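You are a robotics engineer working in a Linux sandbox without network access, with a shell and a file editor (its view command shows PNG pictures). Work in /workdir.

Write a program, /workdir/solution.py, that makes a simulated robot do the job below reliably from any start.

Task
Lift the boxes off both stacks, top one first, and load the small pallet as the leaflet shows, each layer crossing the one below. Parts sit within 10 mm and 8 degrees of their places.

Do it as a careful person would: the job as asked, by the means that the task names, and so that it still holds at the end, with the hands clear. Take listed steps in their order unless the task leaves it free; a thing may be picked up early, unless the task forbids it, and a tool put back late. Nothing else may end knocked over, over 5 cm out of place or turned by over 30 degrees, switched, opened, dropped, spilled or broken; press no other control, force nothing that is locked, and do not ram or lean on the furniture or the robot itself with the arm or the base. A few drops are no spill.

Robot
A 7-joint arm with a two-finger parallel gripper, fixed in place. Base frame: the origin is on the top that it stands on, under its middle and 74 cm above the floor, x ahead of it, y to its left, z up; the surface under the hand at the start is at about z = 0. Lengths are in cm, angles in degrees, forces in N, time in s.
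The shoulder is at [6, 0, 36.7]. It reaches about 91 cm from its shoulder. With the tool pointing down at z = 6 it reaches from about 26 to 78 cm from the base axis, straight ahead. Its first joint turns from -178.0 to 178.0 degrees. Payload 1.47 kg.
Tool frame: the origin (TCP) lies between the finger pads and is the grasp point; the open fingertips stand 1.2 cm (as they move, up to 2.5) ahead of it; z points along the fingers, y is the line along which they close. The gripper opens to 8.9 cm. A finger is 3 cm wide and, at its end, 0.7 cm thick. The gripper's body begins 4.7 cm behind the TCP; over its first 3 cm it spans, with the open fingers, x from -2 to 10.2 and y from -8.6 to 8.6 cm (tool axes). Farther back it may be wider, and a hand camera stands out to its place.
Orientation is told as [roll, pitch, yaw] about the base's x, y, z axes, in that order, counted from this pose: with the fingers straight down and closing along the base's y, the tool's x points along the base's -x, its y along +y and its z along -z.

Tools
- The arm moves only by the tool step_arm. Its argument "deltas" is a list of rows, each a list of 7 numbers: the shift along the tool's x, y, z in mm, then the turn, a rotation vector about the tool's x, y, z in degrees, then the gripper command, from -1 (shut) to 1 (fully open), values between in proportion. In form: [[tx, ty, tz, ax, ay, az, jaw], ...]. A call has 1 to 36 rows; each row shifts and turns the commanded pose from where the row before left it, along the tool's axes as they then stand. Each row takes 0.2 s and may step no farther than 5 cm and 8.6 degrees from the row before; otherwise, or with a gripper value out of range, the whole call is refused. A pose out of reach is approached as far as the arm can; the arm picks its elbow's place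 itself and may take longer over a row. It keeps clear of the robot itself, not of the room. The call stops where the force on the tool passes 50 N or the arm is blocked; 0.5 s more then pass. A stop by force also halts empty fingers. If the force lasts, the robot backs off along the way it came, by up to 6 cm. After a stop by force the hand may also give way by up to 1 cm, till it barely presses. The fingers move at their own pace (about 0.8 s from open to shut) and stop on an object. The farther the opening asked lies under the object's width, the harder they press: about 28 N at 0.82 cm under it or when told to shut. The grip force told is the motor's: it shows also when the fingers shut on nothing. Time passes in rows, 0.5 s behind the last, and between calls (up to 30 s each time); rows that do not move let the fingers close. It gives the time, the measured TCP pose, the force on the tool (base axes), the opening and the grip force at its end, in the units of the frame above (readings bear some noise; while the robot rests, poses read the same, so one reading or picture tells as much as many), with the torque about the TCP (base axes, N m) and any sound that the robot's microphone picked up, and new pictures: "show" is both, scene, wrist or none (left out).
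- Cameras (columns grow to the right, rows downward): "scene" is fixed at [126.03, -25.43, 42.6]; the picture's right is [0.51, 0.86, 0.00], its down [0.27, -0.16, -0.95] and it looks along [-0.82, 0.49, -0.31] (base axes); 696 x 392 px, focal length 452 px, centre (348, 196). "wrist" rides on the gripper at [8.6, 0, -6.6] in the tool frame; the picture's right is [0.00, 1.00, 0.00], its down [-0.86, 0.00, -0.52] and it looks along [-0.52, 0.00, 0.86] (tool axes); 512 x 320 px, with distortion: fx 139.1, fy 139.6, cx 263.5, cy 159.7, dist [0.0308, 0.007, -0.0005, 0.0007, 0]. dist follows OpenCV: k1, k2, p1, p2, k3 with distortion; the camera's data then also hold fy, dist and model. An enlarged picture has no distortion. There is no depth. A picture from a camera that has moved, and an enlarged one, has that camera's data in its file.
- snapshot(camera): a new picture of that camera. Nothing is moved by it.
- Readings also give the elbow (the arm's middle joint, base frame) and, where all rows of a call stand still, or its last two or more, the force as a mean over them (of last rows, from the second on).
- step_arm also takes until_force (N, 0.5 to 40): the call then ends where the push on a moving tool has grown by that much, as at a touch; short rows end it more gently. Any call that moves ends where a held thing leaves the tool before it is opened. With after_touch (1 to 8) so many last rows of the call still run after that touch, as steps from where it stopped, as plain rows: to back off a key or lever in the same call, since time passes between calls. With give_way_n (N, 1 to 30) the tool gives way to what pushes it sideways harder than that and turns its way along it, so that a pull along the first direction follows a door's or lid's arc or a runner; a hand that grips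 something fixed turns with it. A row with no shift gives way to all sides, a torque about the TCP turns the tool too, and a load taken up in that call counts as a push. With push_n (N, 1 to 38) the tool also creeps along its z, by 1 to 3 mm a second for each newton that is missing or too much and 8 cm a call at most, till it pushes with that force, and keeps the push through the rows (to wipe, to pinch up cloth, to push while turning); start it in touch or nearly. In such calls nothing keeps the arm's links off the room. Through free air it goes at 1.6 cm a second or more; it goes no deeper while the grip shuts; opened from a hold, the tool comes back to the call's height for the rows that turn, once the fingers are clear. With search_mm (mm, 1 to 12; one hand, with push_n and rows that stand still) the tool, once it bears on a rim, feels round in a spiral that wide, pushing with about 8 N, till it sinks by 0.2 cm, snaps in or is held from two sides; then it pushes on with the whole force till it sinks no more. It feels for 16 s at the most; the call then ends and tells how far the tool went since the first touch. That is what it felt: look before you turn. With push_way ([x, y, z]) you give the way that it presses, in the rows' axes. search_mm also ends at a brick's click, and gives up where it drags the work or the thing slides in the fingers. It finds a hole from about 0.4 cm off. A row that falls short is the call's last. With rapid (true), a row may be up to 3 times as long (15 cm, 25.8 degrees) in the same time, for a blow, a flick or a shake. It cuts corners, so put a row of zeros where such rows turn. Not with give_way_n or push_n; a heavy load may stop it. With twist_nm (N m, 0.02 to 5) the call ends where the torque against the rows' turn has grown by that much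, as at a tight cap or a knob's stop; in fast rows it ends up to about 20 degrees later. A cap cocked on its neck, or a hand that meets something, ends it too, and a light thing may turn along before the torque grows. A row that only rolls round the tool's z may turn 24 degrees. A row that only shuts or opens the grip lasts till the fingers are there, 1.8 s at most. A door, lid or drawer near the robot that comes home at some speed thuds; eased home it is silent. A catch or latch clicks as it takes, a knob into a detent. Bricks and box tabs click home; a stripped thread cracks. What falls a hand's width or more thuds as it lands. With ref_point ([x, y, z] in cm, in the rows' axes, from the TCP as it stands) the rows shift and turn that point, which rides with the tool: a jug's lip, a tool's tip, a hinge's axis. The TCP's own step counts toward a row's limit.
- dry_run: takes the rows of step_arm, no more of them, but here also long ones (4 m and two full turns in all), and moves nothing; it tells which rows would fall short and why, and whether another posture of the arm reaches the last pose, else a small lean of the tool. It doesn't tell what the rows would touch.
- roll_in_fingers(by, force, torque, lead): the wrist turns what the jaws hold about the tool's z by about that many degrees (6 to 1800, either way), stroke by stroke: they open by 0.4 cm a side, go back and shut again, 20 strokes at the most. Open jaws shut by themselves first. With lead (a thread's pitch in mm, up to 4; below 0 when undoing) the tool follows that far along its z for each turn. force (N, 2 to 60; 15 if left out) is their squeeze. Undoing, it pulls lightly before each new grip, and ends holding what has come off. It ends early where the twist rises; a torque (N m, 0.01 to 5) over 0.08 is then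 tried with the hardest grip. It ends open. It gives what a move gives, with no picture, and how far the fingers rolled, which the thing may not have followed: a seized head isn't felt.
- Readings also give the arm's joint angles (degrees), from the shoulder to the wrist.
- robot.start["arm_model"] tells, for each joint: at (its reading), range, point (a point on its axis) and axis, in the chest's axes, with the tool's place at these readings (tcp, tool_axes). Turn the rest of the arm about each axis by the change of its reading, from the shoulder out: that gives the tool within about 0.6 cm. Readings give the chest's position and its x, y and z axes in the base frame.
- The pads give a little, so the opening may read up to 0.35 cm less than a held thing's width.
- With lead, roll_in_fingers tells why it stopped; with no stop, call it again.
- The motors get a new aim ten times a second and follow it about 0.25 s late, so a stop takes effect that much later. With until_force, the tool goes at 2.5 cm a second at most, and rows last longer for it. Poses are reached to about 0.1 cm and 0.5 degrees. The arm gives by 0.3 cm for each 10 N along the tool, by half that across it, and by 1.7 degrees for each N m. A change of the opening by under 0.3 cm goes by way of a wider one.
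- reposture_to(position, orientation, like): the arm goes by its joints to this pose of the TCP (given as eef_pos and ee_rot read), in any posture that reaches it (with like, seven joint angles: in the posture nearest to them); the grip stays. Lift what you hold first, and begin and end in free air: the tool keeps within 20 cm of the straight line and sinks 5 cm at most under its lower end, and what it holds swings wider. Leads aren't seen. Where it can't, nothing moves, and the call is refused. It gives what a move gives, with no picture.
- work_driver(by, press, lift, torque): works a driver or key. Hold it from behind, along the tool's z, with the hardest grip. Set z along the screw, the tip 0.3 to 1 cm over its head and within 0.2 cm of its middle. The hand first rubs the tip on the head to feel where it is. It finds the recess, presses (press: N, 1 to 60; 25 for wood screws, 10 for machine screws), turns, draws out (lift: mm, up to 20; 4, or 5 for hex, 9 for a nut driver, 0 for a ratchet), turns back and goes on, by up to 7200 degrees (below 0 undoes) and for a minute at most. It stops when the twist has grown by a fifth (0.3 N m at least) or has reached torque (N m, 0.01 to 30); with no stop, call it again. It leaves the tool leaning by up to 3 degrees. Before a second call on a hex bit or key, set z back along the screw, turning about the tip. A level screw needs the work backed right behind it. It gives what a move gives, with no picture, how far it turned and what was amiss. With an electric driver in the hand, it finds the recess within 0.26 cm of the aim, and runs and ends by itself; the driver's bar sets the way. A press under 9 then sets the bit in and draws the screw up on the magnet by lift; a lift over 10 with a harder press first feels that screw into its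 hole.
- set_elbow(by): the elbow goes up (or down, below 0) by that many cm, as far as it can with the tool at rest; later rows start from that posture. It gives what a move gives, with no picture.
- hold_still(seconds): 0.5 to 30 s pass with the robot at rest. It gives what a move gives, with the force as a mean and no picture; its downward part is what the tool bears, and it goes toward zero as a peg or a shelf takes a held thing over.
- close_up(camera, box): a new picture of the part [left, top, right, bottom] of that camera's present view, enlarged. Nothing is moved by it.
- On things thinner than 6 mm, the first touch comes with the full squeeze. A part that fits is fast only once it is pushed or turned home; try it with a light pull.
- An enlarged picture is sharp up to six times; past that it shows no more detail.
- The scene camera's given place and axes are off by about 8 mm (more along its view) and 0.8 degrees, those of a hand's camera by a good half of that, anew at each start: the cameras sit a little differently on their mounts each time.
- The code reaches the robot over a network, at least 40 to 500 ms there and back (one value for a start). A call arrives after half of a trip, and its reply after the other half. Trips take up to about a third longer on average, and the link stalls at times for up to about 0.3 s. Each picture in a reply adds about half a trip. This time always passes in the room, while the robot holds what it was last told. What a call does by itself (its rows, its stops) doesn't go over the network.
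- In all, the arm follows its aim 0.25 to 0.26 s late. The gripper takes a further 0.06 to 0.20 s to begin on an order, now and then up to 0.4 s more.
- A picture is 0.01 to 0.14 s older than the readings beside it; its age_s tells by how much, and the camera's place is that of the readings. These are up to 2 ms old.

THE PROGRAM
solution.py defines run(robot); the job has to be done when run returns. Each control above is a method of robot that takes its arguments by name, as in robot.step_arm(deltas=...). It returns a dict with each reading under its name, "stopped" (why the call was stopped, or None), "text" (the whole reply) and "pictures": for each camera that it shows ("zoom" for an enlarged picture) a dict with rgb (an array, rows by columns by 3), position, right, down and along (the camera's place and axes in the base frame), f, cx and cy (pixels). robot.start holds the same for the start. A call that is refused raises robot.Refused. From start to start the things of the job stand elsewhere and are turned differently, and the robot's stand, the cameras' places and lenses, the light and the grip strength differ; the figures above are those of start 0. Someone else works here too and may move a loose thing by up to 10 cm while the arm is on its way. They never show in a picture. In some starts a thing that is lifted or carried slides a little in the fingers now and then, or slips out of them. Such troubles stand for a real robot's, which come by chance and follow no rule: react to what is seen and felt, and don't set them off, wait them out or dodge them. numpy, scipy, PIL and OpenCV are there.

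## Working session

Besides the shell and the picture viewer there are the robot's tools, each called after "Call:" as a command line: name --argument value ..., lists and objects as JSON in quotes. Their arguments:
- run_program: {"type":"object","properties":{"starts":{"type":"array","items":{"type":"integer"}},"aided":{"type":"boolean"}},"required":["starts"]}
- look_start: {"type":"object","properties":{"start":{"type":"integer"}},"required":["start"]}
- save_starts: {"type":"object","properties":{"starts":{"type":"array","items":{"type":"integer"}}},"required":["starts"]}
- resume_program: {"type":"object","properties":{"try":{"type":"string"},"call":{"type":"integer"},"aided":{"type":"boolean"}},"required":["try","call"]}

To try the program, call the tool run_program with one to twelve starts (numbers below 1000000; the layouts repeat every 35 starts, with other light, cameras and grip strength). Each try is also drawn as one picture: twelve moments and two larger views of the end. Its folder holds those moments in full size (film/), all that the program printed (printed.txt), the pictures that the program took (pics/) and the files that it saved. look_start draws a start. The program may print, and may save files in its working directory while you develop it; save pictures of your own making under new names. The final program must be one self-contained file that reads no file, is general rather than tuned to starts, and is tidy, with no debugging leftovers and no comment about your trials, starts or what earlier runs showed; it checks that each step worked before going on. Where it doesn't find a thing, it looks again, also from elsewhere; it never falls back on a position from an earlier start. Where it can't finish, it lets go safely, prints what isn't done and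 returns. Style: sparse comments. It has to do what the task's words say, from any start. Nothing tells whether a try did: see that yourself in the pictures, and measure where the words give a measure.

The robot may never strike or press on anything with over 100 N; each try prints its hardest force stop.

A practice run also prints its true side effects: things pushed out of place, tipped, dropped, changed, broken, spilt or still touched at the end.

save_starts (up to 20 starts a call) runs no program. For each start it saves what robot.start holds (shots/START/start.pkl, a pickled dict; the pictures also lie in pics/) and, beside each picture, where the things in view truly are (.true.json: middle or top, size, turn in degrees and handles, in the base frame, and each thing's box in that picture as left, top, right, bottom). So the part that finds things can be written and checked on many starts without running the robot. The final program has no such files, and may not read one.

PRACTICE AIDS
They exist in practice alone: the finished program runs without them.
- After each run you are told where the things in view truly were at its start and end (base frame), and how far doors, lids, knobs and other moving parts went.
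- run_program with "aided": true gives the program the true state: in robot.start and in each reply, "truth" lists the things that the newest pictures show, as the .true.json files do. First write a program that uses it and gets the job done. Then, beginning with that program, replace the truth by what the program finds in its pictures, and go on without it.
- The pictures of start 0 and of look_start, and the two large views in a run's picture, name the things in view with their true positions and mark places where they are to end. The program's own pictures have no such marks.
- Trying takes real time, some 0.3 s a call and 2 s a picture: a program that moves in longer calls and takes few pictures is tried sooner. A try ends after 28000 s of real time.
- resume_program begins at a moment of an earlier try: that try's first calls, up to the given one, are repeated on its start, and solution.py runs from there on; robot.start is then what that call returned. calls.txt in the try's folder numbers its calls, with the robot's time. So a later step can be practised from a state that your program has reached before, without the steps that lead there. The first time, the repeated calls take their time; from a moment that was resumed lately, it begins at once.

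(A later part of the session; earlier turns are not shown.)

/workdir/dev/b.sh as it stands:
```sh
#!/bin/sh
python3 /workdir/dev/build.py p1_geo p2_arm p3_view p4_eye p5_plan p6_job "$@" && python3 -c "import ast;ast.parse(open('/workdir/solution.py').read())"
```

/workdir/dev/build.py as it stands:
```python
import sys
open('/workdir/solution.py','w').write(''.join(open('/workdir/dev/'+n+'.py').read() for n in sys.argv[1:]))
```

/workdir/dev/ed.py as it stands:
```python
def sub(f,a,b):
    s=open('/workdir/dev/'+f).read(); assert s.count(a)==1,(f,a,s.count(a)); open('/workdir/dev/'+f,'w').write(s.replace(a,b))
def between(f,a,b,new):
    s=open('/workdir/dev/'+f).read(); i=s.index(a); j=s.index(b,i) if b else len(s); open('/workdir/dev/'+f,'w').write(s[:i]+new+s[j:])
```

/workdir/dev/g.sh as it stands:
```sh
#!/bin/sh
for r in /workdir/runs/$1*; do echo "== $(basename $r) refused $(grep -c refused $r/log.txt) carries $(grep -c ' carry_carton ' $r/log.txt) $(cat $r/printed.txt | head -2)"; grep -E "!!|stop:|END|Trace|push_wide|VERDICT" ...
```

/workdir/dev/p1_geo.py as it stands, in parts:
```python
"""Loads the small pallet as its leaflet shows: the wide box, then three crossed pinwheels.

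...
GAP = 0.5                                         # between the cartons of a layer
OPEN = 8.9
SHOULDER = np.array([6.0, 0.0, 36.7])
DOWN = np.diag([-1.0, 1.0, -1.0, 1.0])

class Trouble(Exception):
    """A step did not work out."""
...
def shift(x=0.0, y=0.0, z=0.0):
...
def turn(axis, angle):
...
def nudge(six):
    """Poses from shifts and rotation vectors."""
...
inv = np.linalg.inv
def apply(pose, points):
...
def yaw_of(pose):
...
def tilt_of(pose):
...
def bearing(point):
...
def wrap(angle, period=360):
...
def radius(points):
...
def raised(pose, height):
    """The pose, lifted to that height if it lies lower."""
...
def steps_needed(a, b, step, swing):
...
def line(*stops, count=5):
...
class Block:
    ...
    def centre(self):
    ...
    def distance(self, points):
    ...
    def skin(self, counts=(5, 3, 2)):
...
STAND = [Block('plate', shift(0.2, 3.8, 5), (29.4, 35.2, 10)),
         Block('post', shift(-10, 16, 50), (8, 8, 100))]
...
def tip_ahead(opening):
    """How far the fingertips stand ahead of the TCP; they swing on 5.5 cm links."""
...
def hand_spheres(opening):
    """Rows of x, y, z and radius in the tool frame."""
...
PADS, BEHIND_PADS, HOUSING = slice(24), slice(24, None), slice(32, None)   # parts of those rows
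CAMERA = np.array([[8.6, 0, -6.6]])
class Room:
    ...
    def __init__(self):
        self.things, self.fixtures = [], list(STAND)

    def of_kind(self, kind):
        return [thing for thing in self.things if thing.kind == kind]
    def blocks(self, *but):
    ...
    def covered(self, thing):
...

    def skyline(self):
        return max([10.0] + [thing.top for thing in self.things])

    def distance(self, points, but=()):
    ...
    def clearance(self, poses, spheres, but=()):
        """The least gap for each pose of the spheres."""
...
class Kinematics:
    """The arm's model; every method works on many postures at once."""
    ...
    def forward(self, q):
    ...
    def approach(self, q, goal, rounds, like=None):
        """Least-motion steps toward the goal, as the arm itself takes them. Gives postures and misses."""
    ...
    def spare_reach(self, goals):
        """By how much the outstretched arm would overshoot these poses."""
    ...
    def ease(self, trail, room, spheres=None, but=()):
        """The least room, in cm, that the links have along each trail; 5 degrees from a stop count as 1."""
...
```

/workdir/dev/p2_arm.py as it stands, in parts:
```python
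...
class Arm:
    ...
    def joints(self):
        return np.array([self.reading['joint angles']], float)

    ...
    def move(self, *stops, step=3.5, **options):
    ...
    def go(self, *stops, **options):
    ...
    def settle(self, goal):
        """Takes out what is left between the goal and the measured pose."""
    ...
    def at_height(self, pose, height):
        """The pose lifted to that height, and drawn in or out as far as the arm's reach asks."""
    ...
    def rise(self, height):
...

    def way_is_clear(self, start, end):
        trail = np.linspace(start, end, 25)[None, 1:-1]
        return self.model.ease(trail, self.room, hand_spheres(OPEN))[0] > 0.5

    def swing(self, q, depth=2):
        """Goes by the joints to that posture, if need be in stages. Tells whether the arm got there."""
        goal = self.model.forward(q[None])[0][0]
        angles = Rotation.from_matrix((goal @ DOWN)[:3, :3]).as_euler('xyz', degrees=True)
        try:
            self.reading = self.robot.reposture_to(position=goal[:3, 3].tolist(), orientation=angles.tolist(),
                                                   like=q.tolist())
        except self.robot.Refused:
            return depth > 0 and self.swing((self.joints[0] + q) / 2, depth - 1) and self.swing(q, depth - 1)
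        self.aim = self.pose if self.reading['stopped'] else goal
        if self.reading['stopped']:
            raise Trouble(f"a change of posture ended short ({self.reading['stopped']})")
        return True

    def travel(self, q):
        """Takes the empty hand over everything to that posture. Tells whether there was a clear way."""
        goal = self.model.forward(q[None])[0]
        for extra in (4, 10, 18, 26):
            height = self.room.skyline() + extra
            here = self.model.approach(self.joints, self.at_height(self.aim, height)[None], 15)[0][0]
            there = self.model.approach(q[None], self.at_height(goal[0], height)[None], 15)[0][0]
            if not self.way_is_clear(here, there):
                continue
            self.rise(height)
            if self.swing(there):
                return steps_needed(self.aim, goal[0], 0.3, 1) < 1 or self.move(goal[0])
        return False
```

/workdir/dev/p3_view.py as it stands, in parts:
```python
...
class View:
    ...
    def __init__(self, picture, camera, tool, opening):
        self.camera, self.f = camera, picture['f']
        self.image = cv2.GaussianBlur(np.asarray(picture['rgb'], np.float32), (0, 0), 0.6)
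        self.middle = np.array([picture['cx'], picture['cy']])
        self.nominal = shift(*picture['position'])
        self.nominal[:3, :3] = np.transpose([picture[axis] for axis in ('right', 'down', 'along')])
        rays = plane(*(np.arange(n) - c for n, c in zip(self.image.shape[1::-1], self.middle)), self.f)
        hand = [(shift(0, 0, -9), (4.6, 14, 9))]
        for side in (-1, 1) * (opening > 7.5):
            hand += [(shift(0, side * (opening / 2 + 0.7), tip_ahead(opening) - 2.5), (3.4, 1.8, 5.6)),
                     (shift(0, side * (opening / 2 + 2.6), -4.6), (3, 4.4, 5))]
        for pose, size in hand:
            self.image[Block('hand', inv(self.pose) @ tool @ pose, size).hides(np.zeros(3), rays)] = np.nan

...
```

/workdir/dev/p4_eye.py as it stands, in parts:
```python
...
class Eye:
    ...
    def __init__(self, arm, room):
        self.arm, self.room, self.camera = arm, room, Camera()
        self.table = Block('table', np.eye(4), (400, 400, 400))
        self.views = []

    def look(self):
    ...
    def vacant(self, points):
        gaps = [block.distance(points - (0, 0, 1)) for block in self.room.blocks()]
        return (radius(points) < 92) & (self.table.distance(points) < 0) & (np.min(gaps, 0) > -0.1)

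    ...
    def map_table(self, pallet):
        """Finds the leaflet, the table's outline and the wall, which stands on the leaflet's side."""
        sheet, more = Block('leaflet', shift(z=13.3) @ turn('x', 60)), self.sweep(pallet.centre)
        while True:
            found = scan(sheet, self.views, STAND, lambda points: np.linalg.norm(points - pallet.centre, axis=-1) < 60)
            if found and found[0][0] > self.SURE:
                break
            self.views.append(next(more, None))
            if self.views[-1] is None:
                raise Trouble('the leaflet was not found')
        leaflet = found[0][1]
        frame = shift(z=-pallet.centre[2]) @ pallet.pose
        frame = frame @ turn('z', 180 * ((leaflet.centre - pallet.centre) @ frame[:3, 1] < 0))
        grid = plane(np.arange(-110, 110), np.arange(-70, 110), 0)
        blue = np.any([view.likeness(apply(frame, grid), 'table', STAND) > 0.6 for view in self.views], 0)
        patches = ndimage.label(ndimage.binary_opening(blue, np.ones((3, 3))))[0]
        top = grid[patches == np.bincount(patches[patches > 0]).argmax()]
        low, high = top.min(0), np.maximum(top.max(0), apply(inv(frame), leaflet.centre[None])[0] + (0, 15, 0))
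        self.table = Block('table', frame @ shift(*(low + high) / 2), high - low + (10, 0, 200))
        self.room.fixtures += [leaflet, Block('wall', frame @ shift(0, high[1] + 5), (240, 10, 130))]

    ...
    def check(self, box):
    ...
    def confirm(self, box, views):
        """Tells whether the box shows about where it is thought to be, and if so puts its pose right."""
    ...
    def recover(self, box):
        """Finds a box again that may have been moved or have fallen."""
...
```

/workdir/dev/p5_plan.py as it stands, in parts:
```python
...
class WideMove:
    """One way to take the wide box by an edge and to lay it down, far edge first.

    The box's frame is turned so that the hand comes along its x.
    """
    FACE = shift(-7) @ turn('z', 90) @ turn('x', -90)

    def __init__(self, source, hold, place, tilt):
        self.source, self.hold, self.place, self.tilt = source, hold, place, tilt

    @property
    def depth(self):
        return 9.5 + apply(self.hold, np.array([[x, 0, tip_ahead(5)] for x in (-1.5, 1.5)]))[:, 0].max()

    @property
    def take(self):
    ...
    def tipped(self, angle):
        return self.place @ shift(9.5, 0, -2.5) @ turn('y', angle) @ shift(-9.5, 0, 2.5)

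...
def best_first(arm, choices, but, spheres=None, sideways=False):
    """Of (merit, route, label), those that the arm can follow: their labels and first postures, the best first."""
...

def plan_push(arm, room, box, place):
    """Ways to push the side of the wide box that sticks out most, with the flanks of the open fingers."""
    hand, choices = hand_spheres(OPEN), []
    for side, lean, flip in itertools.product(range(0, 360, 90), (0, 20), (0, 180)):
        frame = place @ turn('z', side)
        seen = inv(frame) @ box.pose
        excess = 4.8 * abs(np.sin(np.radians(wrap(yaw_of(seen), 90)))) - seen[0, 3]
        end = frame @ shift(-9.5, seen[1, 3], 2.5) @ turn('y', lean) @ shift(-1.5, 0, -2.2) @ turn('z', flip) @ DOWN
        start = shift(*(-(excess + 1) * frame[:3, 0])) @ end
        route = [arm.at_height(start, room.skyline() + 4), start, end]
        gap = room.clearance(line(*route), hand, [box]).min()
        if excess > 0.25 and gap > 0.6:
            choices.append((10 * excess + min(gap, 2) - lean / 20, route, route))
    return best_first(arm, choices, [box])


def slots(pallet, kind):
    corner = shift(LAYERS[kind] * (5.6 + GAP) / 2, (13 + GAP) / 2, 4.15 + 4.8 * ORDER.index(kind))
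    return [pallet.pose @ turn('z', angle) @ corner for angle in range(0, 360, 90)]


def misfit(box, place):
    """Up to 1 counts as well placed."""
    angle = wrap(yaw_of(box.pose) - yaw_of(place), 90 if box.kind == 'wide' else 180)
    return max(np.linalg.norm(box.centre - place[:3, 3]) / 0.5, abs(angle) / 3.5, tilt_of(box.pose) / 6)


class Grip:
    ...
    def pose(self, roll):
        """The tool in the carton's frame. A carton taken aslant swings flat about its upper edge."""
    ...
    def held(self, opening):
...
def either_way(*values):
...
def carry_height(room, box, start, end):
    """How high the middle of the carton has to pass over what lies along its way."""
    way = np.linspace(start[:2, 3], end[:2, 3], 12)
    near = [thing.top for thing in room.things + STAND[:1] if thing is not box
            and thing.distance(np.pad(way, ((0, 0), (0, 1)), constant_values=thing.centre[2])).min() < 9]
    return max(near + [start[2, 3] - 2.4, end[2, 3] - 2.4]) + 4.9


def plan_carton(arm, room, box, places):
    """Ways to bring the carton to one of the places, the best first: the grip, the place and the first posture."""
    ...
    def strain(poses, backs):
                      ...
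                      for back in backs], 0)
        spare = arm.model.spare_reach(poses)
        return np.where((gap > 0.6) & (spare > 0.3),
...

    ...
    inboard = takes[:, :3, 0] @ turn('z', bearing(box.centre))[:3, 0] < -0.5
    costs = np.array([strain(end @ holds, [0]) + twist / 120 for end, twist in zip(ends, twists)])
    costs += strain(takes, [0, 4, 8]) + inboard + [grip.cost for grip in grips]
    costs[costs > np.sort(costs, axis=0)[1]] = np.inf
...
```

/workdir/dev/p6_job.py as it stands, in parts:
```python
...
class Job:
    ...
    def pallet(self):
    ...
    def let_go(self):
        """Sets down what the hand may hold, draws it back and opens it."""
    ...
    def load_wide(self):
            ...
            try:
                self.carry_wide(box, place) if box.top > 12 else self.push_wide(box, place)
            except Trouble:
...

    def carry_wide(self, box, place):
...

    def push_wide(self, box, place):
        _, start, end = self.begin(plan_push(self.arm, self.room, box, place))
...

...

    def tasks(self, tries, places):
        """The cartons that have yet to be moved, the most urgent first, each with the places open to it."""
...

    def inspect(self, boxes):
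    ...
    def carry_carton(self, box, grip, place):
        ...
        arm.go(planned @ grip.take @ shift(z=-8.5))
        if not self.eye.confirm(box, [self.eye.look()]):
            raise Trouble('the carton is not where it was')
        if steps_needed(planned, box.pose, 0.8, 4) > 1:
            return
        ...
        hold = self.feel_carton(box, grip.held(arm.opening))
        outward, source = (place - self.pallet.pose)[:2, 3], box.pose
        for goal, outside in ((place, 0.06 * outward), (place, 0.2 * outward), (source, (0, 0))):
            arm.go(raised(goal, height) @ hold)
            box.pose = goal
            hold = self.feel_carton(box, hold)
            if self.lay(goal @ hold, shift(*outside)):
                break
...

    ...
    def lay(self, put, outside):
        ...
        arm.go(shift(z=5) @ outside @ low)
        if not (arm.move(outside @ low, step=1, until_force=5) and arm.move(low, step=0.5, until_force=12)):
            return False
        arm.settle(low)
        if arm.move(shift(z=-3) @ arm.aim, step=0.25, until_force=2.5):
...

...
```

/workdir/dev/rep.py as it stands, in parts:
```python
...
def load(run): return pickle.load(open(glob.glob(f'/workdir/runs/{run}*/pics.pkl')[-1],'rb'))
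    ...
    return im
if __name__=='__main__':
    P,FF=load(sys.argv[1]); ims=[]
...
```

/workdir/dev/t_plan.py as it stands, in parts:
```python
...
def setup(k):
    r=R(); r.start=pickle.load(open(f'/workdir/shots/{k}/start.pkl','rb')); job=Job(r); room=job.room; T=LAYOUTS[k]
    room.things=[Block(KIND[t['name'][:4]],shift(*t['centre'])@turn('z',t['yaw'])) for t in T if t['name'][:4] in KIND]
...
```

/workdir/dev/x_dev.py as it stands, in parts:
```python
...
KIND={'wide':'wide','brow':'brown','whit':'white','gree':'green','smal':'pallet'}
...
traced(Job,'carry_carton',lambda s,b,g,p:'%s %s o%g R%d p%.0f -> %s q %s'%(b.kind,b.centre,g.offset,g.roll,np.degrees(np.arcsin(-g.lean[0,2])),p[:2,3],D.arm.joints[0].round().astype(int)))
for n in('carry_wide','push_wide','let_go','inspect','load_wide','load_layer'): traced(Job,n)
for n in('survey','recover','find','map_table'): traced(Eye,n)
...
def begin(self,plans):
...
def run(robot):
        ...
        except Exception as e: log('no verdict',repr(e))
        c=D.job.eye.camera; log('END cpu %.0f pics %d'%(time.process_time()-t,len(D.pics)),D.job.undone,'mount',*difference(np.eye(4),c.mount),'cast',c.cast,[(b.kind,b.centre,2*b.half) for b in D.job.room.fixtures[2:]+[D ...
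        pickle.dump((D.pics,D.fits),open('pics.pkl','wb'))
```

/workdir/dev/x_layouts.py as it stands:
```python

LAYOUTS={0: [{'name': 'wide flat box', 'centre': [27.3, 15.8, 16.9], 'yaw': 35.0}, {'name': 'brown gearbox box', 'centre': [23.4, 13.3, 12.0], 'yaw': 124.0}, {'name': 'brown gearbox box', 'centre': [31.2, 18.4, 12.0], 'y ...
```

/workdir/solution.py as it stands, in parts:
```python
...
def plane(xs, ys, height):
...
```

```bash
cd /workdir/dev; python3 - <<'E'
from ed import *
between('p2_arm.py','    def way_is_clear','    def swing','''    def way_is_clear(self, *postures):
        """Out of a tight spot, and into one, the gaps may be as small as they are there."""
        trail = np.vstack([np.linspace(a, b, 20) for a, b in zip(postures, postures[1:])])
        gaps = self.model.ease(trail[:, None], self.room, hand_spheres(OPEN)[BEHIND_PADS])
        gone = np.cumsum(np.abs(np.diff(trail, axis=0, prepend=trail[:1])).max(1))
        return (gaps > np.minimum(1, np.minimum(gaps[0] + gone / 20, gaps[-1] + (gone[-1] - gone) / 20) - 0.5)).all()

''')
between('p2_arm.py','    def travel(self, q)',None,'''    def travel(self, q):
        """Takes the empty hand over everything to that posture. Tells whether there was a clear way."""
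        goal = self.model.forward(q[None])[0]
        for detour, extra in itertools.product((False, True), (4, 10, 18, 26)):
            height = self.room.skyline() + extra
            here = self.model.approach(self.joints, self.at_height(self.aim, height)[None], 15)[0][0]
            there = self.model.approach(q[None], self.at_height(goal[0], height)[None], 15)[0][0]
            stages = [np.array([(here[0] + there[0]) / 2, -5, 0, 85, 0, 60, here[6] / 2 + there[6] / 2])] * detour + [there]
            if not self.way_is_clear(self.joints[0], here, *stages, q):
                continue
            self.rise(height)
            if all(self.swing(stage) for stage in stages):
                return steps_needed(self.aim, goal[0], 0.3, 1) < 1 or self.move(goal[0])
        return False
''')
between('p5_plan.py','def plan_push','def slots','''def plan_push(arm, room, box, pushes):
    """Ways to slide the box with the flanks of the fingers.

    A push is told by its merit, the place where the upper edge is to end (x leads into the box) and its length.
    """
    opening = OPEN if box.kind == 'wide' else 3.5
    hand, choices = hand_spheres(opening), []
    for (merit, edge, length), lean, flip in itertools.product(pushes, (0, 20, 35, 50), (0, 180)):
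        end = edge @ turn('y', lean) @ shift(-1.5, 0, lean / 25 - 2.2) @ turn('z', flip) @ DOWN
        start = shift(*(-(length + 1) * edge[:3, 0])) @ end
        route = [arm.at_height(start, room.skyline() + 4), shift(z=4) @ start, start, end]
        gap = min(room.clearance(line(*route), hand, [box]).min(), room.clearance(line(*route[:3]), hand[BEHIND_PADS]).min())
        if gap > 0.6 and arm.model.spare_reach(np.array(route)).min() > 0.3:
            choices.append((merit + min(gap, 2) - lean / 20, route, (opening, *route[1:])))
    return best_first(arm, choices, [box], hand[HOUSING])


def plan_centring(arm, room, box, place):
    """The wide box is pushed on the side that sticks out most."""
    pushes = []
    for side in range(0, 360, 90):
        frame = place @ turn('z', side)
        seen = inv(frame) @ box.pose
        excess = 4.8 * abs(np.sin(np.radians(wrap(yaw_of(seen), 90)))) - seen[0, 3]
        pushes += [(10 * excess, frame @ shift(-9.5, seen[1, 3], 2.5), excess)] * int(excess > 0.25)
    return plan_push(arm, room, box, pushes)


def plan_freeing(arm, room, box, places):
    """A carton on the table that the hand can't take is slid to where it can."""
    home, pushes = box.pose, []
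    body = np.pad(box.skin((9, 5, 1)), ((0, 0), (0, 1)))
    for side, length in itertools.product(range(4), (5, 9, 14)):
        frame = home @ turn('z', 90 * side) @ shift(length)
        box.pose = frame @ turn('z', -90 * side)
        gaps = room.clearance(line(home, box.pose, count=9), body, [box])
        if gaps.min() > min(gaps[0] - 0.2, 0.5) and room.on_table(box.centre) and plan_carton(arm, room, box, places):
            pushes.append((-length / 2, frame @ shift(-box.half[side % 2], 0, 2.4), length))
    box.pose = home
    return plan_push(arm, room, box, pushes)


''')
sub('p5_plan.py',"return self.place @ shift(9.5, 0, -2.5) @","return self.place @ shift(9.5 - self.CREEP, 0, -2.5) @")
sub('p5_plan.py',"turn('x', -90)\n","turn('x', -90)\n    CREEP = 0.25   # the far edge slides on while the near one comes down\n")
sub('p5_plan.py',"place[:3, 3]) / 0.5,","place[:3, 3]) / 0.45,")
sub('p1_geo.py',"        self.things, self.fixtures = [], list(STAND)\n","        self.things, self.fixtures = [], list(STAND)\n        self.table = Block('table', np.eye(4), (400, 400, 400))\n")
sub('p1_geo.py',"    def skyline(self):","    def on_table(self, point):\n        return self.table.distance(point) < -8\n\n    def skyline(self):")
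sub('p4_eye.py',"        self.table = Block('table', np.eye(4), (400, 400, 400))\n        self.views = []\n","        self.views, self.just_found = [], None\n")
sub('p4_eye.py',"(self.table.distance(points) < 0)","(self.room.table.distance(points) < 0)")
sub('p4_eye.py',"        self.table = Block('table', frame","        self.room.table = Block('table', frame")
sub('p4_eye.py',"        self.views = []\n        if self.check(box):","        self.views, self.just_found = [], box\n        if self.check(box):")
sub('x_dev.py',"D.job.eye.table","D.job.room.table")
sub('x_dev.py',"'push_wide'","'push'")
sub('g.sh',"push_wide"," push ")
between('p6_job.py','    def push_wide','    def tasks','''    def push(self, plans):
        arm = self.arm
        arm.jaw, above, start, end = self.begin(plans)
        arm.go(above, above, step=2)
        arm.go(start, step=1, until_force=5)
        arm.settle(start)
        arm.go(end, end, step=0.4, until_force=12)
        arm.go(shift(z=4) @ between(end, start, 0.5), step=1)

    def load_layer(self, kind):
        boxes, places = self.room.of_kind(kind), slots(self.pallet, kind)
        tries = dict.fromkeys(boxes, 0)
        for _ in range(24):
            self.draw_in()
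            tasks = self.tasks(tries, places)
            if not tasks:
                self.inspect(boxes)
                tasks = self.tasks(tries, places)
                if not tasks:
                    return
            plans = ((box, plan_carton(self.arm, self.room, box, free)) for box, free in tasks)
            box, plans = next(((box, ways) for box, ways in plans if ways), (None, []))
            if not plans:
                self.free([(box, free) for box, free in tasks if box.top < 6])
                continue
            grip, place = self.begin(plans)
            tries[box] += min(misfit(box, slot) for slot in places) < 4
            try:
                self.carry_carton(box, grip, place)
            except Trouble:
                self.let_go()
                self.eye.recover(box)
                self.inspect([other for other in boxes if other is not box and self.pallet.distance(other.centre * (1, 1, 0)) < 3])
        raise Trouble(f'the {kind} boxes do not sit at their places')

    def draw_in(self):
        """A carton that lies too far out is drawn nearer before the load grows into the arm's way."""
        places = slots(self.pallet, 'green')
        for box in self.room.of_kind('green'):
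            if radius(box.centre) > 78 and not self.room.covered(box) and not plan_carton(self.arm, self.room, box, places):
                self.eye.recover(box)
                self.free([(box, places)])

    def free(self, tasks):
        for box, places in tasks:
            plans = plan_freeing(self.arm, self.room, box, places)
            if plans:
                try:
                    self.push(plans)
                except Trouble:
                    self.let_go()
                box.pose = shift(*(plans[0][0][3] - plans[0][0][2])[:3, 3] * 0.8) @ box.pose
                return self.eye.recover(box)
        raise Trouble('the hand has no way to get at a box')

''')
sub('p6_job.py',"self.carry_wide(box, place) if box.top > 12 else self.push_wide(box, place)","""if box.top > 12:
                    self.carry_wide(box, place)
                else:
                    self.push(plan_centring(self.arm, self.room, box, place))""")
sub('p6_job.py',"""        if not self.eye.confirm(box, [self.eye.look()]):
            raise Trouble('the carton is not where it was')
""","""        trusted, self.eye.just_found = self.eye.just_found is box, None
        if not (self.eye.confirm(box, [self.eye.look()]) or trusted):
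            raise Trouble('the carton is not where it was')
""")
between('p6_job.py',"        if not (arm.move(outside @ low","        arm.settle(low)","""        if not arm.move(outside @ low, step=1, until_force=5):
            if arm.aim[2, 3] > low[2, 3] + 2:
                return False
            low = raised(low, arm.aim[2, 3] + 0.6)
        if not arm.move(low, step=0.5, until_force=12):
            return False
""")
E
cat > mock.py <<'E'
"""Crude kinematic stand-in with a ray-cast camera, to exercise rarely used paths offline."""
import sys,pickle,time,os,traceback
import numpy as np
src=open('/workdir/solution.py').read(); exec(src); exec(open('/workdir/dev/x_layouts.py').read())
COL={'wide':(190,175,130),'brown':(180,142,95),'white':(215,215,208),'green':(68,122,85),'pallet':(170,158,134),'leaflet':(200,200,192),'table':(75,103,126),'plate':(40,40,42),'wall':(130,140,148)}
NAME={'wide':'wide flat','brown':'brown g','white':'white c','green':'green f','pallet':'small pallet'}
class Mock:
    class Refused(Exception): pass
    def __init__(s,k,seed,events):
        s.rng=np.random.default_rng(seed); s.start=pickle.load(open(f'/workdir/shots/{k}/start.pkl','rb')); s.K=Kinematics(s.start); T=LAYOUTS[k]
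        s.things=[Block(KIND[t['name'][:4]],shift(*t['centre'])@turn('z',t['yaw'])) for t in T if t['name'][:4] in KIND]
        s.pal=P=[t for t in s.things if t.kind=='pallet'][0]; bench=s.bench=shift(*P.centre[:2])@turn('z',yaw_of(P.pose)); L=[t for t in T if 'leaflet' in t['name']]
        lp=shift(*L[0]['centre'][:2])@turn('z',L[0]['yaw']) if L else bench@shift(16,30)
        s.fix=[Block('leaflet',lp@shift(0,-1.5,13.3)@turn('x',60)),Block('wall',bench@shift(0,61),(240,10,130)),Block('table',bench@shift(0,16,-2),(170,80,4))]
        s.q=np.array([s.start['joint angles']],float); s.aim=s.tool; s.open=OPEN; s.held=None; s.clock=0; s.events=dict(events); s.picks=0; s.notes=[]; s.due=None; s.worst=9
    tool=property(lambda s:s.K.forward(s.q)[0][0])
    def read(s,stopped=None,**k):
        t=s.tool; return dict(eef_pos=t[:3,3].round(2).tolist(),ee_rot=Rotation.from_matrix((t@DOWN)[:3,:3]).as_euler('xyz',degrees=True).tolist(),opening=s.open,stopped=stopped,clock=s.clock,contact_force=[0,0,0],truth=[dict(name=NAME[b.kind],centre=b.centre.copy(),yaw=yaw_of(b.pose),tilt=round(tilt_of(b.pose))) for b in s.things],**{'joint angles':s.q[0].tolist()},**k)
    def gap(s,pts,but): return np.min([b.distance(pts) for b in s.things+s.fix if b not in but],0)
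    def drop(s,b,roll=0):
        b.pose=shift(*b.centre)@turn('z',yaw_of(b.pose))@turn('x',90*round((np.degrees(np.arctan2(b.pose[2,1],b.pose[2,2]))+roll)/90))
        h=np.abs(b.pose[2,:3])@b.half
        for _ in range(60):
            pts=apply(b.pose,b.skin((9,5,5))*0.97)*(1,1,0); under=[(t.top,t) for t in s.things if t is not b and t.centre[2]<b.centre[2] and t.distance(pts+(0,0,t.centre[2])).min()<0]
            top,t=max(under,key=lambda u:u[0],default=(0,None))
            if t is None or min(u.distance(np.append(b.centre[:2],u.centre[2])) for z,u in under if z>top-0.5)<0.6: break
            d=(b.centre-t.centre)*(1,1,0); b.pose=shift(*d/np.linalg.norm(d)*0.5)@b.pose
        b.pose=shift(z=top+h-b.centre[2])@b.pose
    def jaws(s,w):
        t=s.tool
        if s.held and w>s.open+0.2:
            b=s.held[0]; s.held=None
            if b.kind=='wide' and tilt_of(b.pose)>5:
                far=apply(b.pose,b.skin((3,3,2))); c=apply(b.pose,np.array([[0,0,-2.5]]))[0]; low=far[np.argsort(far[:,2])[:3]].mean(0); d=(c-low)*(1,1,0); b.pose=shift(*(low+d/np.linalg.norm(d)*9.25+s.rng.normal(0,.3,3)+(0,0,3)))@turn('z',yaw_of(shift()@b.pose)); s.ghost=b
            s.drop(b)
        if s.held: return
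        if w<3:
            for b in s.things:
                p=apply(t,np.array([[0,y,tip_ahead(6)-0.3] for y in np.linspace(-s.open/2,s.open/2,41)])); ins=b.distance(p)<0
                if b.kind!='pallet' and ins.any() and not(ins[0] or ins[-1]):
                    ax=np.abs(t[:3,1]@b.pose[:3,:3]).argmax(); y=b.pose[:3,ax]*np.sign(b.pose[:3,ax]@t[:3,1]); R=np.eye(4); R[:3,:3]=Rotation.align_vectors([t[:3,1]],[y])[0].as_matrix()
                    c=b.centre.copy(); pose=shift(*c)@R@shift(*-c)@b.pose; rel=inv(t)@pose; rel[1,3]=0; s.held=(b,rel); s.open=2*b.half[ax]; s.picks+=1; s.due=s.events.pop(s.picks,None); s.since=0; s.lifted=False; return
        s.open=w
    ghost=None
    def put(s,pose):
        s.q=s.K.approach(s.q,pose[None],8)[0]
        if s.held: s.held[0].pose=s.tool@s.held[1]
    def touch(s):
        h=hand_spheres(s.open); but=[s.held[0]] if s.held else [s.ghost]; pts=apply(s.tool,h[:,:3]); g=(s.gap(pts,but)-h[:,3]).min()
        if s.held and s.lifted: b=s.held[0]; g=min(g,s.gap(apply(b.pose,b.skin((14,7,2))),but).min())
        return g
    def step_arm(s,deltas,until_force=None):
        assert 1<=len(deltas)<=36
        for r in deltas:
            assert np.linalg.norm(r[:3])<=50 and np.linalg.norm(r[3:6])<=8.6 and abs(r[6])<=1.0001,r
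            a=s.aim; b=a@nudge(np.r_[np.array(r[:3])/10,r[3:6]]); s.jaws((r[6]+1)/2*OPEN); n=int(np.linalg.norm(r[:3])/(1.5 if until_force else 15))+1; s.clock+=0.2
            for i in range(n):
                g0=s.touch() if until_force else 0; p0=s.tool; s.aim=between(a,b,(i+1)/n); s.put(s.aim); d=(s.tool-p0)[:3,3]
                if s.held: s.since+=np.linalg.norm(d); s.lifted|=s.since>6
                if until_force and until_force>=12 and not s.held and abs(d[2])<0.05:
                    h=hand_spheres(s.open); pts=apply(s.tool,h[:,:3])
                    for t in s.things:
                        if t.kind!='pallet' and (t.distance(pts)-h[:,3]).min()<0.05: t.pose=shift(*d[:2])@t.pose
                    continue
                g=s.touch()
                if until_force and g<-0.03 and g<g0: return s.read('force')
                if g<-0.5 and not until_force and s.worst>g+0.3: s.worst=g; s.notes.append('HIT %.1f at %.0fs'%(g,s.clock))
            if s.held and s.due and s.since>s.due[1]:
                e,_,*a=s.due; s.due=None; box=s.held[0]; s.notes.append('%s %s at %.0fs'%(e,box.kind,s.clock))
                if e=='slide': s.held=(box,s.held[1]@shift(a[0],0,a[1])@turn('y',a[2]))
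                else:
                    s.held=None; s.open=0.0; box.pose=shift(*s.rng.normal(0,1,2))@box.pose@turn('z',s.rng.normal(0,15)); s.drop(box,*a); s.notes[-1]+=' -> %s'%box.centre.round()
        s.clock+=0.6; return s.read()
    def reposture_to(s,position,orientation,like):
        for q in np.linspace(s.q[0],like,12):
            s.q=q[None]
            if s.touch()<-0.3: s.notes.append('HIT swing %.0fs'%s.clock); break
        s.q=np.array([like]); s.aim=s.tool; s.clock+=2.5; s.ghost=None
        for b in s.things:
            if 'move' in s.events and b.kind=='green' and b.top<6 and s.picks>=s.events['move'] and b.distance(s.aim[:3,3]*(1,1,0))<8:
                old=b.pose
                for _ in range(50):
                    b.pose=shift(*(turn('z',s.rng.uniform(0,360))[:3,0]*s.rng.uniform(4,10)))@old@turn('z',s.rng.normal(0,10))
                    if s.gap(apply(b.pose,b.skin((9,5,1))),[b]).min()>0.5 and STAND[0].distance(apply(b.pose,b.skin())).min()>0.5 and radius(b.centre)<83: s.notes.append('moved to %s'%b.centre.round()); break
                else: b.pose=old
                del s.events['move']
        return s.read()
    def snapshot(s,camera): return s.read()
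    def close_up(s,camera,box):
        t=s.tool; R=np.array([[0,1,0],[-.857,0,-.515],[-.515,0,.857]]).T; R=t[:3,:3]@R; e=apply(t,CAMERA)[0]; f=145.
        rays=plane(np.arange(512)-256.,np.arange(320)-160.,f).reshape(-1,3)@R.T; depth=np.full(len(rays),1e9); rgb=np.tile(np.float32([185,190,205]),(len(rays),1))
        P=s.pal; parts=[b for b in s.things if b is not P]+s.fix+STAND[:1]+[Block('pallet',P.pose@shift(x,0,1.3),(3.2,20,0.5)) for x in np.linspace(-8.4,8.4,5)]+[Block('plate',P.pose@shift(z=-1),(19,19,1))]
        for b in parts:
            o=(e-b.centre)@b.pose[:3,:3]; r=(rays@b.pose[:3,:3]).T+1e-9; a,c=(-b.half-o)[:,None]/r,(b.half-o)[:,None]/r; near=np.minimum(a,c); t0=near.max(0); hit=(t0<np.maximum(a,c).min(0))&(t0>0)&(t0<depth)
            depth[hit]=t0[hit]; ax=near[:,hit].argmax(0); rgb[hit]=np.array(COL[b.kind])*(0.55+0.45*np.abs(b.pose[2,ax]))[:,None]
        im=cv2.GaussianBlur(rgb.reshape(320,512,3),(0,0),0.6)+s.rng.normal(0,1.5,(320,512,3))
        return s.read(pictures={'zoom':dict(rgb=im.clip(0,255).astype(np.uint8),position=e,right=R[:,0],down=R[:,1],along=R[:,2],f=f,cx=256.,cy=160.)})
if __name__=='__main__':
    ev=eval(sys.argv[1])
    for k in map(int,sys.argv[2:]):
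        os.makedirs(f'/workdir/tmp/m{k}',exist_ok=True); os.chdir(f'/workdir/tmp/m{k}'); rng=np.random.default_rng(k+int(os.environ.get('SEED',0))); t=time.time()
        m=Mock(k%35,k,ev(rng) if callable(ev) else ev); run(m); L=open('log.txt').read().splitlines()
        v=[l for l in L if 'VERDICT' in l]; worst=max(float(x.split('/')[0]) for x in v[0].split(']')[1].split() if '/' in x) if v else -1
        print(k,'%.0fs'%(time.time()-t),'worst %.2f'%worst,'troubles',sum('!!' in l for l in L),'push',sum(' push ' in l for l in L),m.notes,flush=True)
E
./b.sh x_dev; (OMP_NUM_THREADS=1 timeout 560 python3 mock.py "{}" 6 & OMP_NUM_THREADS=1 timeout 560 python3 mock.py "{}" 11; wait) 2>&1 | tail -20
```

```text
CRASH TypeError("can't multiply sequence by non-int of type 'numpy.bool'")
6 32s worst 44.04 troubles 0 push 0 []
CRASH TypeError("can't multiply sequence by non-int of type 'numpy.bool'")
11 37s worst 43.38 troubles 0 push 0 []
```

```bash
cd /workdir/dev; python3 - <<'E'
from ed import *
sub('p3_view.py',"for side in (-1, 1) * (opening > 7.5):","for side in (-1, 1) if opening > 7.5 else ():")
E
./b.sh x_dev; (OMP_NUM_THREADS=1 timeout 560 python3 mock.py "{}" 6 & OMP_NUM_THREADS=1 timeout 560 python3 mock.py "{}" 11; wait) 2>&1 | tail -20; grep -E "!!|stop:|Error" /workdir/tmp/m6/log.txt /workdir/tmp/m11/log.txt | cut -c1-200 | head
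```

```text
Stopped: the hand has no way to get at a box. Not done: loading the white, green boxes.
6 63s worst 34.98 troubles 1 push 0 []
11 91s worst 0.43 troubles 0 push 0 []
/workdir/tmp/m6/log.txt:189 !! TROUBLE the hand has no way to get at a box |  [75.82, 7.09, 25.69] o 8.0 F [0, 0, 0] 
```

```bash
cd /workdir/dev; cat > t_6.py <<'E'
exec(open('/workdir/dev/t_plan.py').read().split("if __name__")[0])
np.set_printoptions(precision=1,suppress=True,linewidth=200)
job=setup(6); arm,room,pal=job.arm,job.room,job.pallet
print(pal.centre,[(b.centre[:2],round(yaw_of(b.pose))) for b in room.of_kind('green')])
room.of_kind('wide')[0].pose=pal.pose@shift(z=4.05)
for b,s in zip(room.of_kind('brown'),slots(pal,'brown')): b.pose=s
w=max(room.of_kind('white'),key=lambda b:radius(b.centre)); g=max(room.of_kind('green'),key=lambda b:radius(b.centre))
(gr,end),q=plan_carton(arm,room,w,slots(pal,'white'))[0]; w.pose=end; print(end[:3,3],g.centre)
home=g.pose
for side in range(4):
    frame=home@turn('z',90*side)
    for L in (3,5,9):
        g.pose=frame@shift(L)@turn('z',-90*side); n=len(plan_carton(arm,room,g,slots(pal,'green'))); p=g.centre; g.pose=home
        print(side,L,p,n,len(plan_push(arm,room,g,[(0,frame@shift(L-g.half[side%2],0,2.4),L)])),room.distance(apply(frame@shift(L)@turn('z',-90*side),g.skin()),[g]).min())
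    for lean in (35,50,60):
        e=frame@shift(-g.half[side%2]-1,0,2.4)@turn('y',lean)@shift(-1.5,0,lean/25-2.2)@DOWN
        print('   lean',lean,arm.model.spare_reach(e).round(1),arm.model.spare_reach(shift(z=4)@e).round(1))
E
OMP_NUM_THREADS=1 python3 t_6.py
```

```text
[57.   7.   1.6] [(array([28.4, 14.6]), 62), (array([36.9, 10.1]), 62), (array([74. , -3.8]), -71), (array([86.8, 14.5]), -83)]
[63.8  3.9 15.3] [86.8 14.5  2.4]
0 3 [87.2 11.5  2.4] 0 0 0.0
0 5 [87.4  9.5  2.4] 0 0 0.0
0 9 [87.9  5.6  2.4] 0 0 0.0
   lean 35 -10.3 -9.8
   lean 50 -11.1 -10.4
   lean 60 -11.9 -11.2
1 3 [89.8 14.9  2.4] 0 0 0.0
1 5 [91.8 15.1  2.4] 0 0 0.0
1 9 [95.7 15.6  2.4] 0 0 0.0
   lean 35 -19.9 -19.7
   lean 50 -26.8 -26.5
   lean 60 -31.1 -30.7
2 3 [86.4 17.5  2.4] 4 0 0.0
2 5 [86.2 19.5  2.4] 10 0 0.0
2 9 [85.7 23.4  2.4] 10 0 -0.08466550793017702
   lean 35 -10.8 -10.4
   lean 50 -12.2 -11.6
   lean 60 -13.4 -12.6
3 3 [83.8 14.1  2.4] 55 0 0.0
3 5 [81.8 13.9  2.4] 75 0 0.0
3 9 [77.9 13.4  2.4] 75 0 0.0
   lean 35 -4.1 -3.3
   lean 50 -1.7 -0.5
   lean 60 -1.2 0.2
```

```bash
cd /workdir/dev; python3 - <<'E'
from ed import *
sub('p5_plan.py',"""(0, 20, 35, 50), (0, 180)):
        end = edge @ turn('y', lean) @ shift(-1.5, 0, lean / 25 - 2.2) @ turn('z', flip) @ DOWN
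        start = shift(*(-(length + 1) * edge[:3, 0])) @ end
""","""(0, 20, 40, 52, 60), (0, 180)):
        end = edge @ turn('y', lean) @ shift(-1.5, 0, tip_ahead(opening) - 3.4 + lean / 28) @ turn('z', flip) @ DOWN
        start = shift(*(-(length + 1 - lean / 120) * edge[:3, 0])) @ end
""")
E
cat > t_6.py <<'E'
exec(open('/workdir/dev/t_plan.py').read().split("if __name__")[0])
np.set_printoptions(precision=1,suppress=True,linewidth=200)
for k in (6,11,22,28,29):
    job=setup(k); arm,room,pal=job.arm,job.room,job.pallet
    room.of_kind('wide')[0].pose=pal.pose@shift(z=4.05)
    for b,s in zip(room.of_kind('brown'),slots(pal,'brown')): b.pose=s
    w=max(room.of_kind('white'),key=lambda b:radius(b.centre)); g=max(room.of_kind('green'),key=lambda b:radius(b.centre)); home=w.pose
    for s in slots(pal,'white'):
        w.pose=home; n=len(plan_carton(arm,room,w,[s])); w.pose=s
        P=plan_carton(arm,room,g,slots(pal,'green')); Q=plan_freeing(arm,room,g,slots(pal,'green'))
        print(k,'slot',s[:2,3],'r%.0f'%radius(s[:3,3]),'white',n,'direct',len(P),P and P[0][0][0].roll,'tug',len(Q),Q and round(tilt_of(Q[0][0][3]@DOWN)))
    for b,s in zip(room.of_kind('white'),slots(pal,'white')): b.pose=s
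    P=plan_carton(arm,room,g,slots(pal,'green')); print('  full',len(P))
E
OMP_NUM_THREADS=1 python3 t_6.py
```

```text
6 slot [60.  13.8] r56 white 55 direct 4 29 tug 0 []
6 slot [50.2 10.1] r45 white 57 direct 75 29 tug 0 []
6 slot [54.   0.2] r48 white 41 direct 75 29 tug 0 []
6 slot [63.8  3.9] r58 white 57 direct 0 [] tug 0 []
  full 0
11 slot [ 45.1 -25.7] r47 white 39 direct 0 [] tug 0 []
11 slot [ 35.6 -21.4] r36 white 43 direct 0 [] tug 0 []
11 slot [ 31.3 -30.9] r40 white 31 direct 0 [] tug 0 []
11 slot [ 40.8 -35.2] r50 white 45 direct 0 [] tug 0 []
  full 36
22 slot [55.  18.8] r53 white 57 direct 0 [] tug 0 []
22 slot [45.2 15.1] r42 white 60 direct 0 [] tug 0 []
22 slot [49.   5.2] r43 white 40 direct 0 [] tug 0 []
22 slot [58.8  8.9] r54 white 60 direct 0 [] tug 0 []
  full 75
28 slot [60.  -6.2] r54 white 48 direct 24 -26 tug 0 []
28 slot [50.2 -9.9] r45 white 57 direct 75 -29 tug 0 []
28 slot [ 54.  -19.8] r52 white 57 direct 75 -29 tug 0 []
28 slot [ 63.8 -16.1] r60 white 57 direct 30 -29 tug 0 []
  full 24
29 slot [55.  18.8] r53 white 0 direct 0 [] tug 0 []
29 slot [45.2 15.1] r42 white 0 direct 0 [] tug 0 []
29 slot [49.   5.2] r43 white 0 direct 0 [] tug 0 []
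29 slot [58.8  8.9] r54 white 0 direct 0 [] tug 0 []
  full 0
```

```bash
cd /workdir/dev; python3 - <<'E'
from ed import *
sub('p1_geo.py',"        self.table = Block('table', np.eye(4), (400, 400, 400))\n","        self.table = Block('table', np.eye(4), (400, 400, 400))\n        self.bare = np.zeros((0, 3))   # where its top was seen, a point to each square cm\n")
sub('p1_geo.py',"    def on_table(self, point):\n        return self.table.distance(point) < -8\n\n","""    def is_open(self, point):
        \"\"\"Whether there is room on the table there for a carton and the hand.\"\"\"
        return ((np.linalg.norm(self.bare - point * (1, 1, 0), axis=1) < 8).sum() > 185
                and min(block.distance(point) for block in self.blocks()) > 11)

""")
sub('p5_plan.py',"room.on_table(box.centre)","room.table.distance(box.centre) < -8")
sub('p4_eye.py',"        self.room.table = Block(","        self.room.bare = apply(frame, top)\n        self.room.table = Block(")
sub('p5_plan.py',"""    costs = np.array([strain(end @ holds, [0]) + twist / 120 for end, twist in zip(ends, twists)])
""","""    costs = np.array([strain(end @ holds, [0]) + twist / 120 + (radius(box.centre) > FAR) * radius(end[:3, 3]) / 4
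                      for end, twist in zip(ends, twists)])
""")
sub('p1_geo.py',"OPEN = 8.9\n","OPEN = 8.9\nFAR = 79                                          # from the shoulder; beyond it the arm has to lie low\n")
between('p6_job.py',"            grip, place = self.begin(plans)\n","    def free(self","""            tries[box] += min(misfit(box, slot) for slot in places) < 4
            if not self.bring(box, plans):
                self.inspect([other for other in boxes if other is not box and self.pallet.distance(other.centre * (1, 1, 0)) < 3])
        raise Trouble(f'the {kind} boxes do not sit at their places')

    def bring(self, box, plans):
        grip, place = self.begin(plans)
        try:
            self.carry_carton(box, grip, place)
            return True
        except Trouble:
            self.let_go()
            self.eye.recover(box)
            return False

    def draw_in(self):
        \"\"\"A bottom carton that lies far out is set down nearer, before the load grows into the arm's way.\"\"\"
        for box in self.room.of_kind('green'):
            if radius(box.centre) > FAR and not self.room.covered(box):
                ring = [shift(SHOULDER[0]) @ turn('z', bearing(box.centre) + angle) @ shift(reach, 0, 2.4) @ turn('z', 90)
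                        for angle in either_way(*range(8, 90, 8)) for reach in (62, 54, 46)]
                spots = [spot for spot in ring if self.room.is_open(spot[:3, 3])][:4]
                plans = spots and plan_carton(self.arm, self.room, box, spots)
                if plans:
                    self.bring(box, plans)

""")
sub('p6_job.py',"            self.draw_in()\n","            if kind == 'white':\n                self.draw_in()\n")
sub('p6_job.py',"""        outward, source = (place - self.pallet.pose)[:2, 3], box.pose
        for goal, outside in ((place, 0.06 * outward), (place, 0.2 * outward), (source, (0, 0))):
""","""        outward, source = (place - self.pallet.pose)[:2, 3], box.pose
        for goal, margin in ((place, 0.45), (place, 1.5), (source, 0)):
""")
sub('p6_job.py',"shift(*outside)):","shift(*(margin * outward / np.linalg.norm(outward)))):")
E
./b.sh x_dev; (OMP_NUM_THREADS=1 timeout 560 python3 mock.py "{}" 6 22 29 & OMP_NUM_THREADS=1 timeout 560 python3 mock.py "{}" 11 28 0; wait) 2>&1 | tail -20; grep -E " carry_carton green.* -> " /workdir/tmp/m*/log.txt | grep -E "R-?[23]" | cut -c1-150
```

```text
Stopped: the arm has no way to get at a box. Not done: loading the white, green boxes.
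11 65s worst 35.75 troubles 1 push 0 ['HIT -0.9 at 207s', 'HIT -1.3 at 208s', 'HIT -1.9 at 208s', 'HIT -2.3 at 208s']
6 82s worst 0.33 troubles 0 push 0 []
28 90s worst 0.43 troubles 0 push 1 []
22 82s worst 0.43 troubles 0 push 0 []
0 77s worst 0.40 troubles 0 push 1 []
29 79s worst 0.42 troubles 0 push 0 []
/workdir/tmp/m11/log.txt:196 carry_carton green [ 69.71 -53.7    2.4 ] o-3 R-26 p-30 -> [50.25 12.58] q [-72  56  35  75   0  27 -93]
/workdir/tmp/m22/log.txt:206 carry_carton green [86.11 15.8   2.4 ] o-4.5 R-23 p-15 -> [34.85 35.83] q [  0  50   8  72  10  34 -91]
/workdir/tmp/m28/log.txt:276 carry_carton green [87.61 -6.7   2.4 ] o1.8 R-29 p15 -> [ 50.25 -16.05] q [ 19  52 -27  76  10  27 -91]
/workdir/tmp/m29/log.txt:282 carry_carton green [87.19 14.01  2.4 ] o0 R-32 p-0 -> [45.25  8.94] q [ -4  46  20  76 -24  30 -76]
/workdir/tmp/m6/log.txt:187 carry_carton green [86.82 14.22  2.4 ] o0 R-29 p-0 -> [40.2  30.77] q [ 12  50  -2  73  -2  28 -84]
```

```bash
cd /workdir/dev; python3 - <<'E'
from ed import *
between('p5_plan.py',"    way = np.linspace(start[:2, 3]","    return max(near","""    way = np.array([(*point, z) for point in np.linspace(start[:2, 3], end[:2, 3], 16) for z in range(2, 28, 4)])
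    near = [block.top for block in room.blocks(box) if block.top < 35 and block.distance(way).min() < 9]
""")
sub('p6_job.py',"either_way(*range(8, 90, 8))","either_way(*range(6, 45, 6))")
E
./b.sh x_dev; cat > mm.sh <<'E'
#!/bin/sh
# mm.sh EVENTS K...
ev=$1; shift; cp /workdir/solution.py /workdir/tmp/mock_solution.py
echo "$@" | tr ' ' '\n' | OMP_NUM_THREADS=1 xargs -P2 -n1 python3 /workdir/dev/mock.py "$ev" 2>&1 | cut -c1-260
E
chmod +x mm.sh; sed -i "s#open('/workdir/solution.py')#open('/workdir/tmp/mock_solution.py')#" mock.py; (./mm.sh "{}" $(seq 0 34) > /workdir/tmp/mock_all.txt 2>&1 &) ; sleep 2
```

```text
(no output)
```

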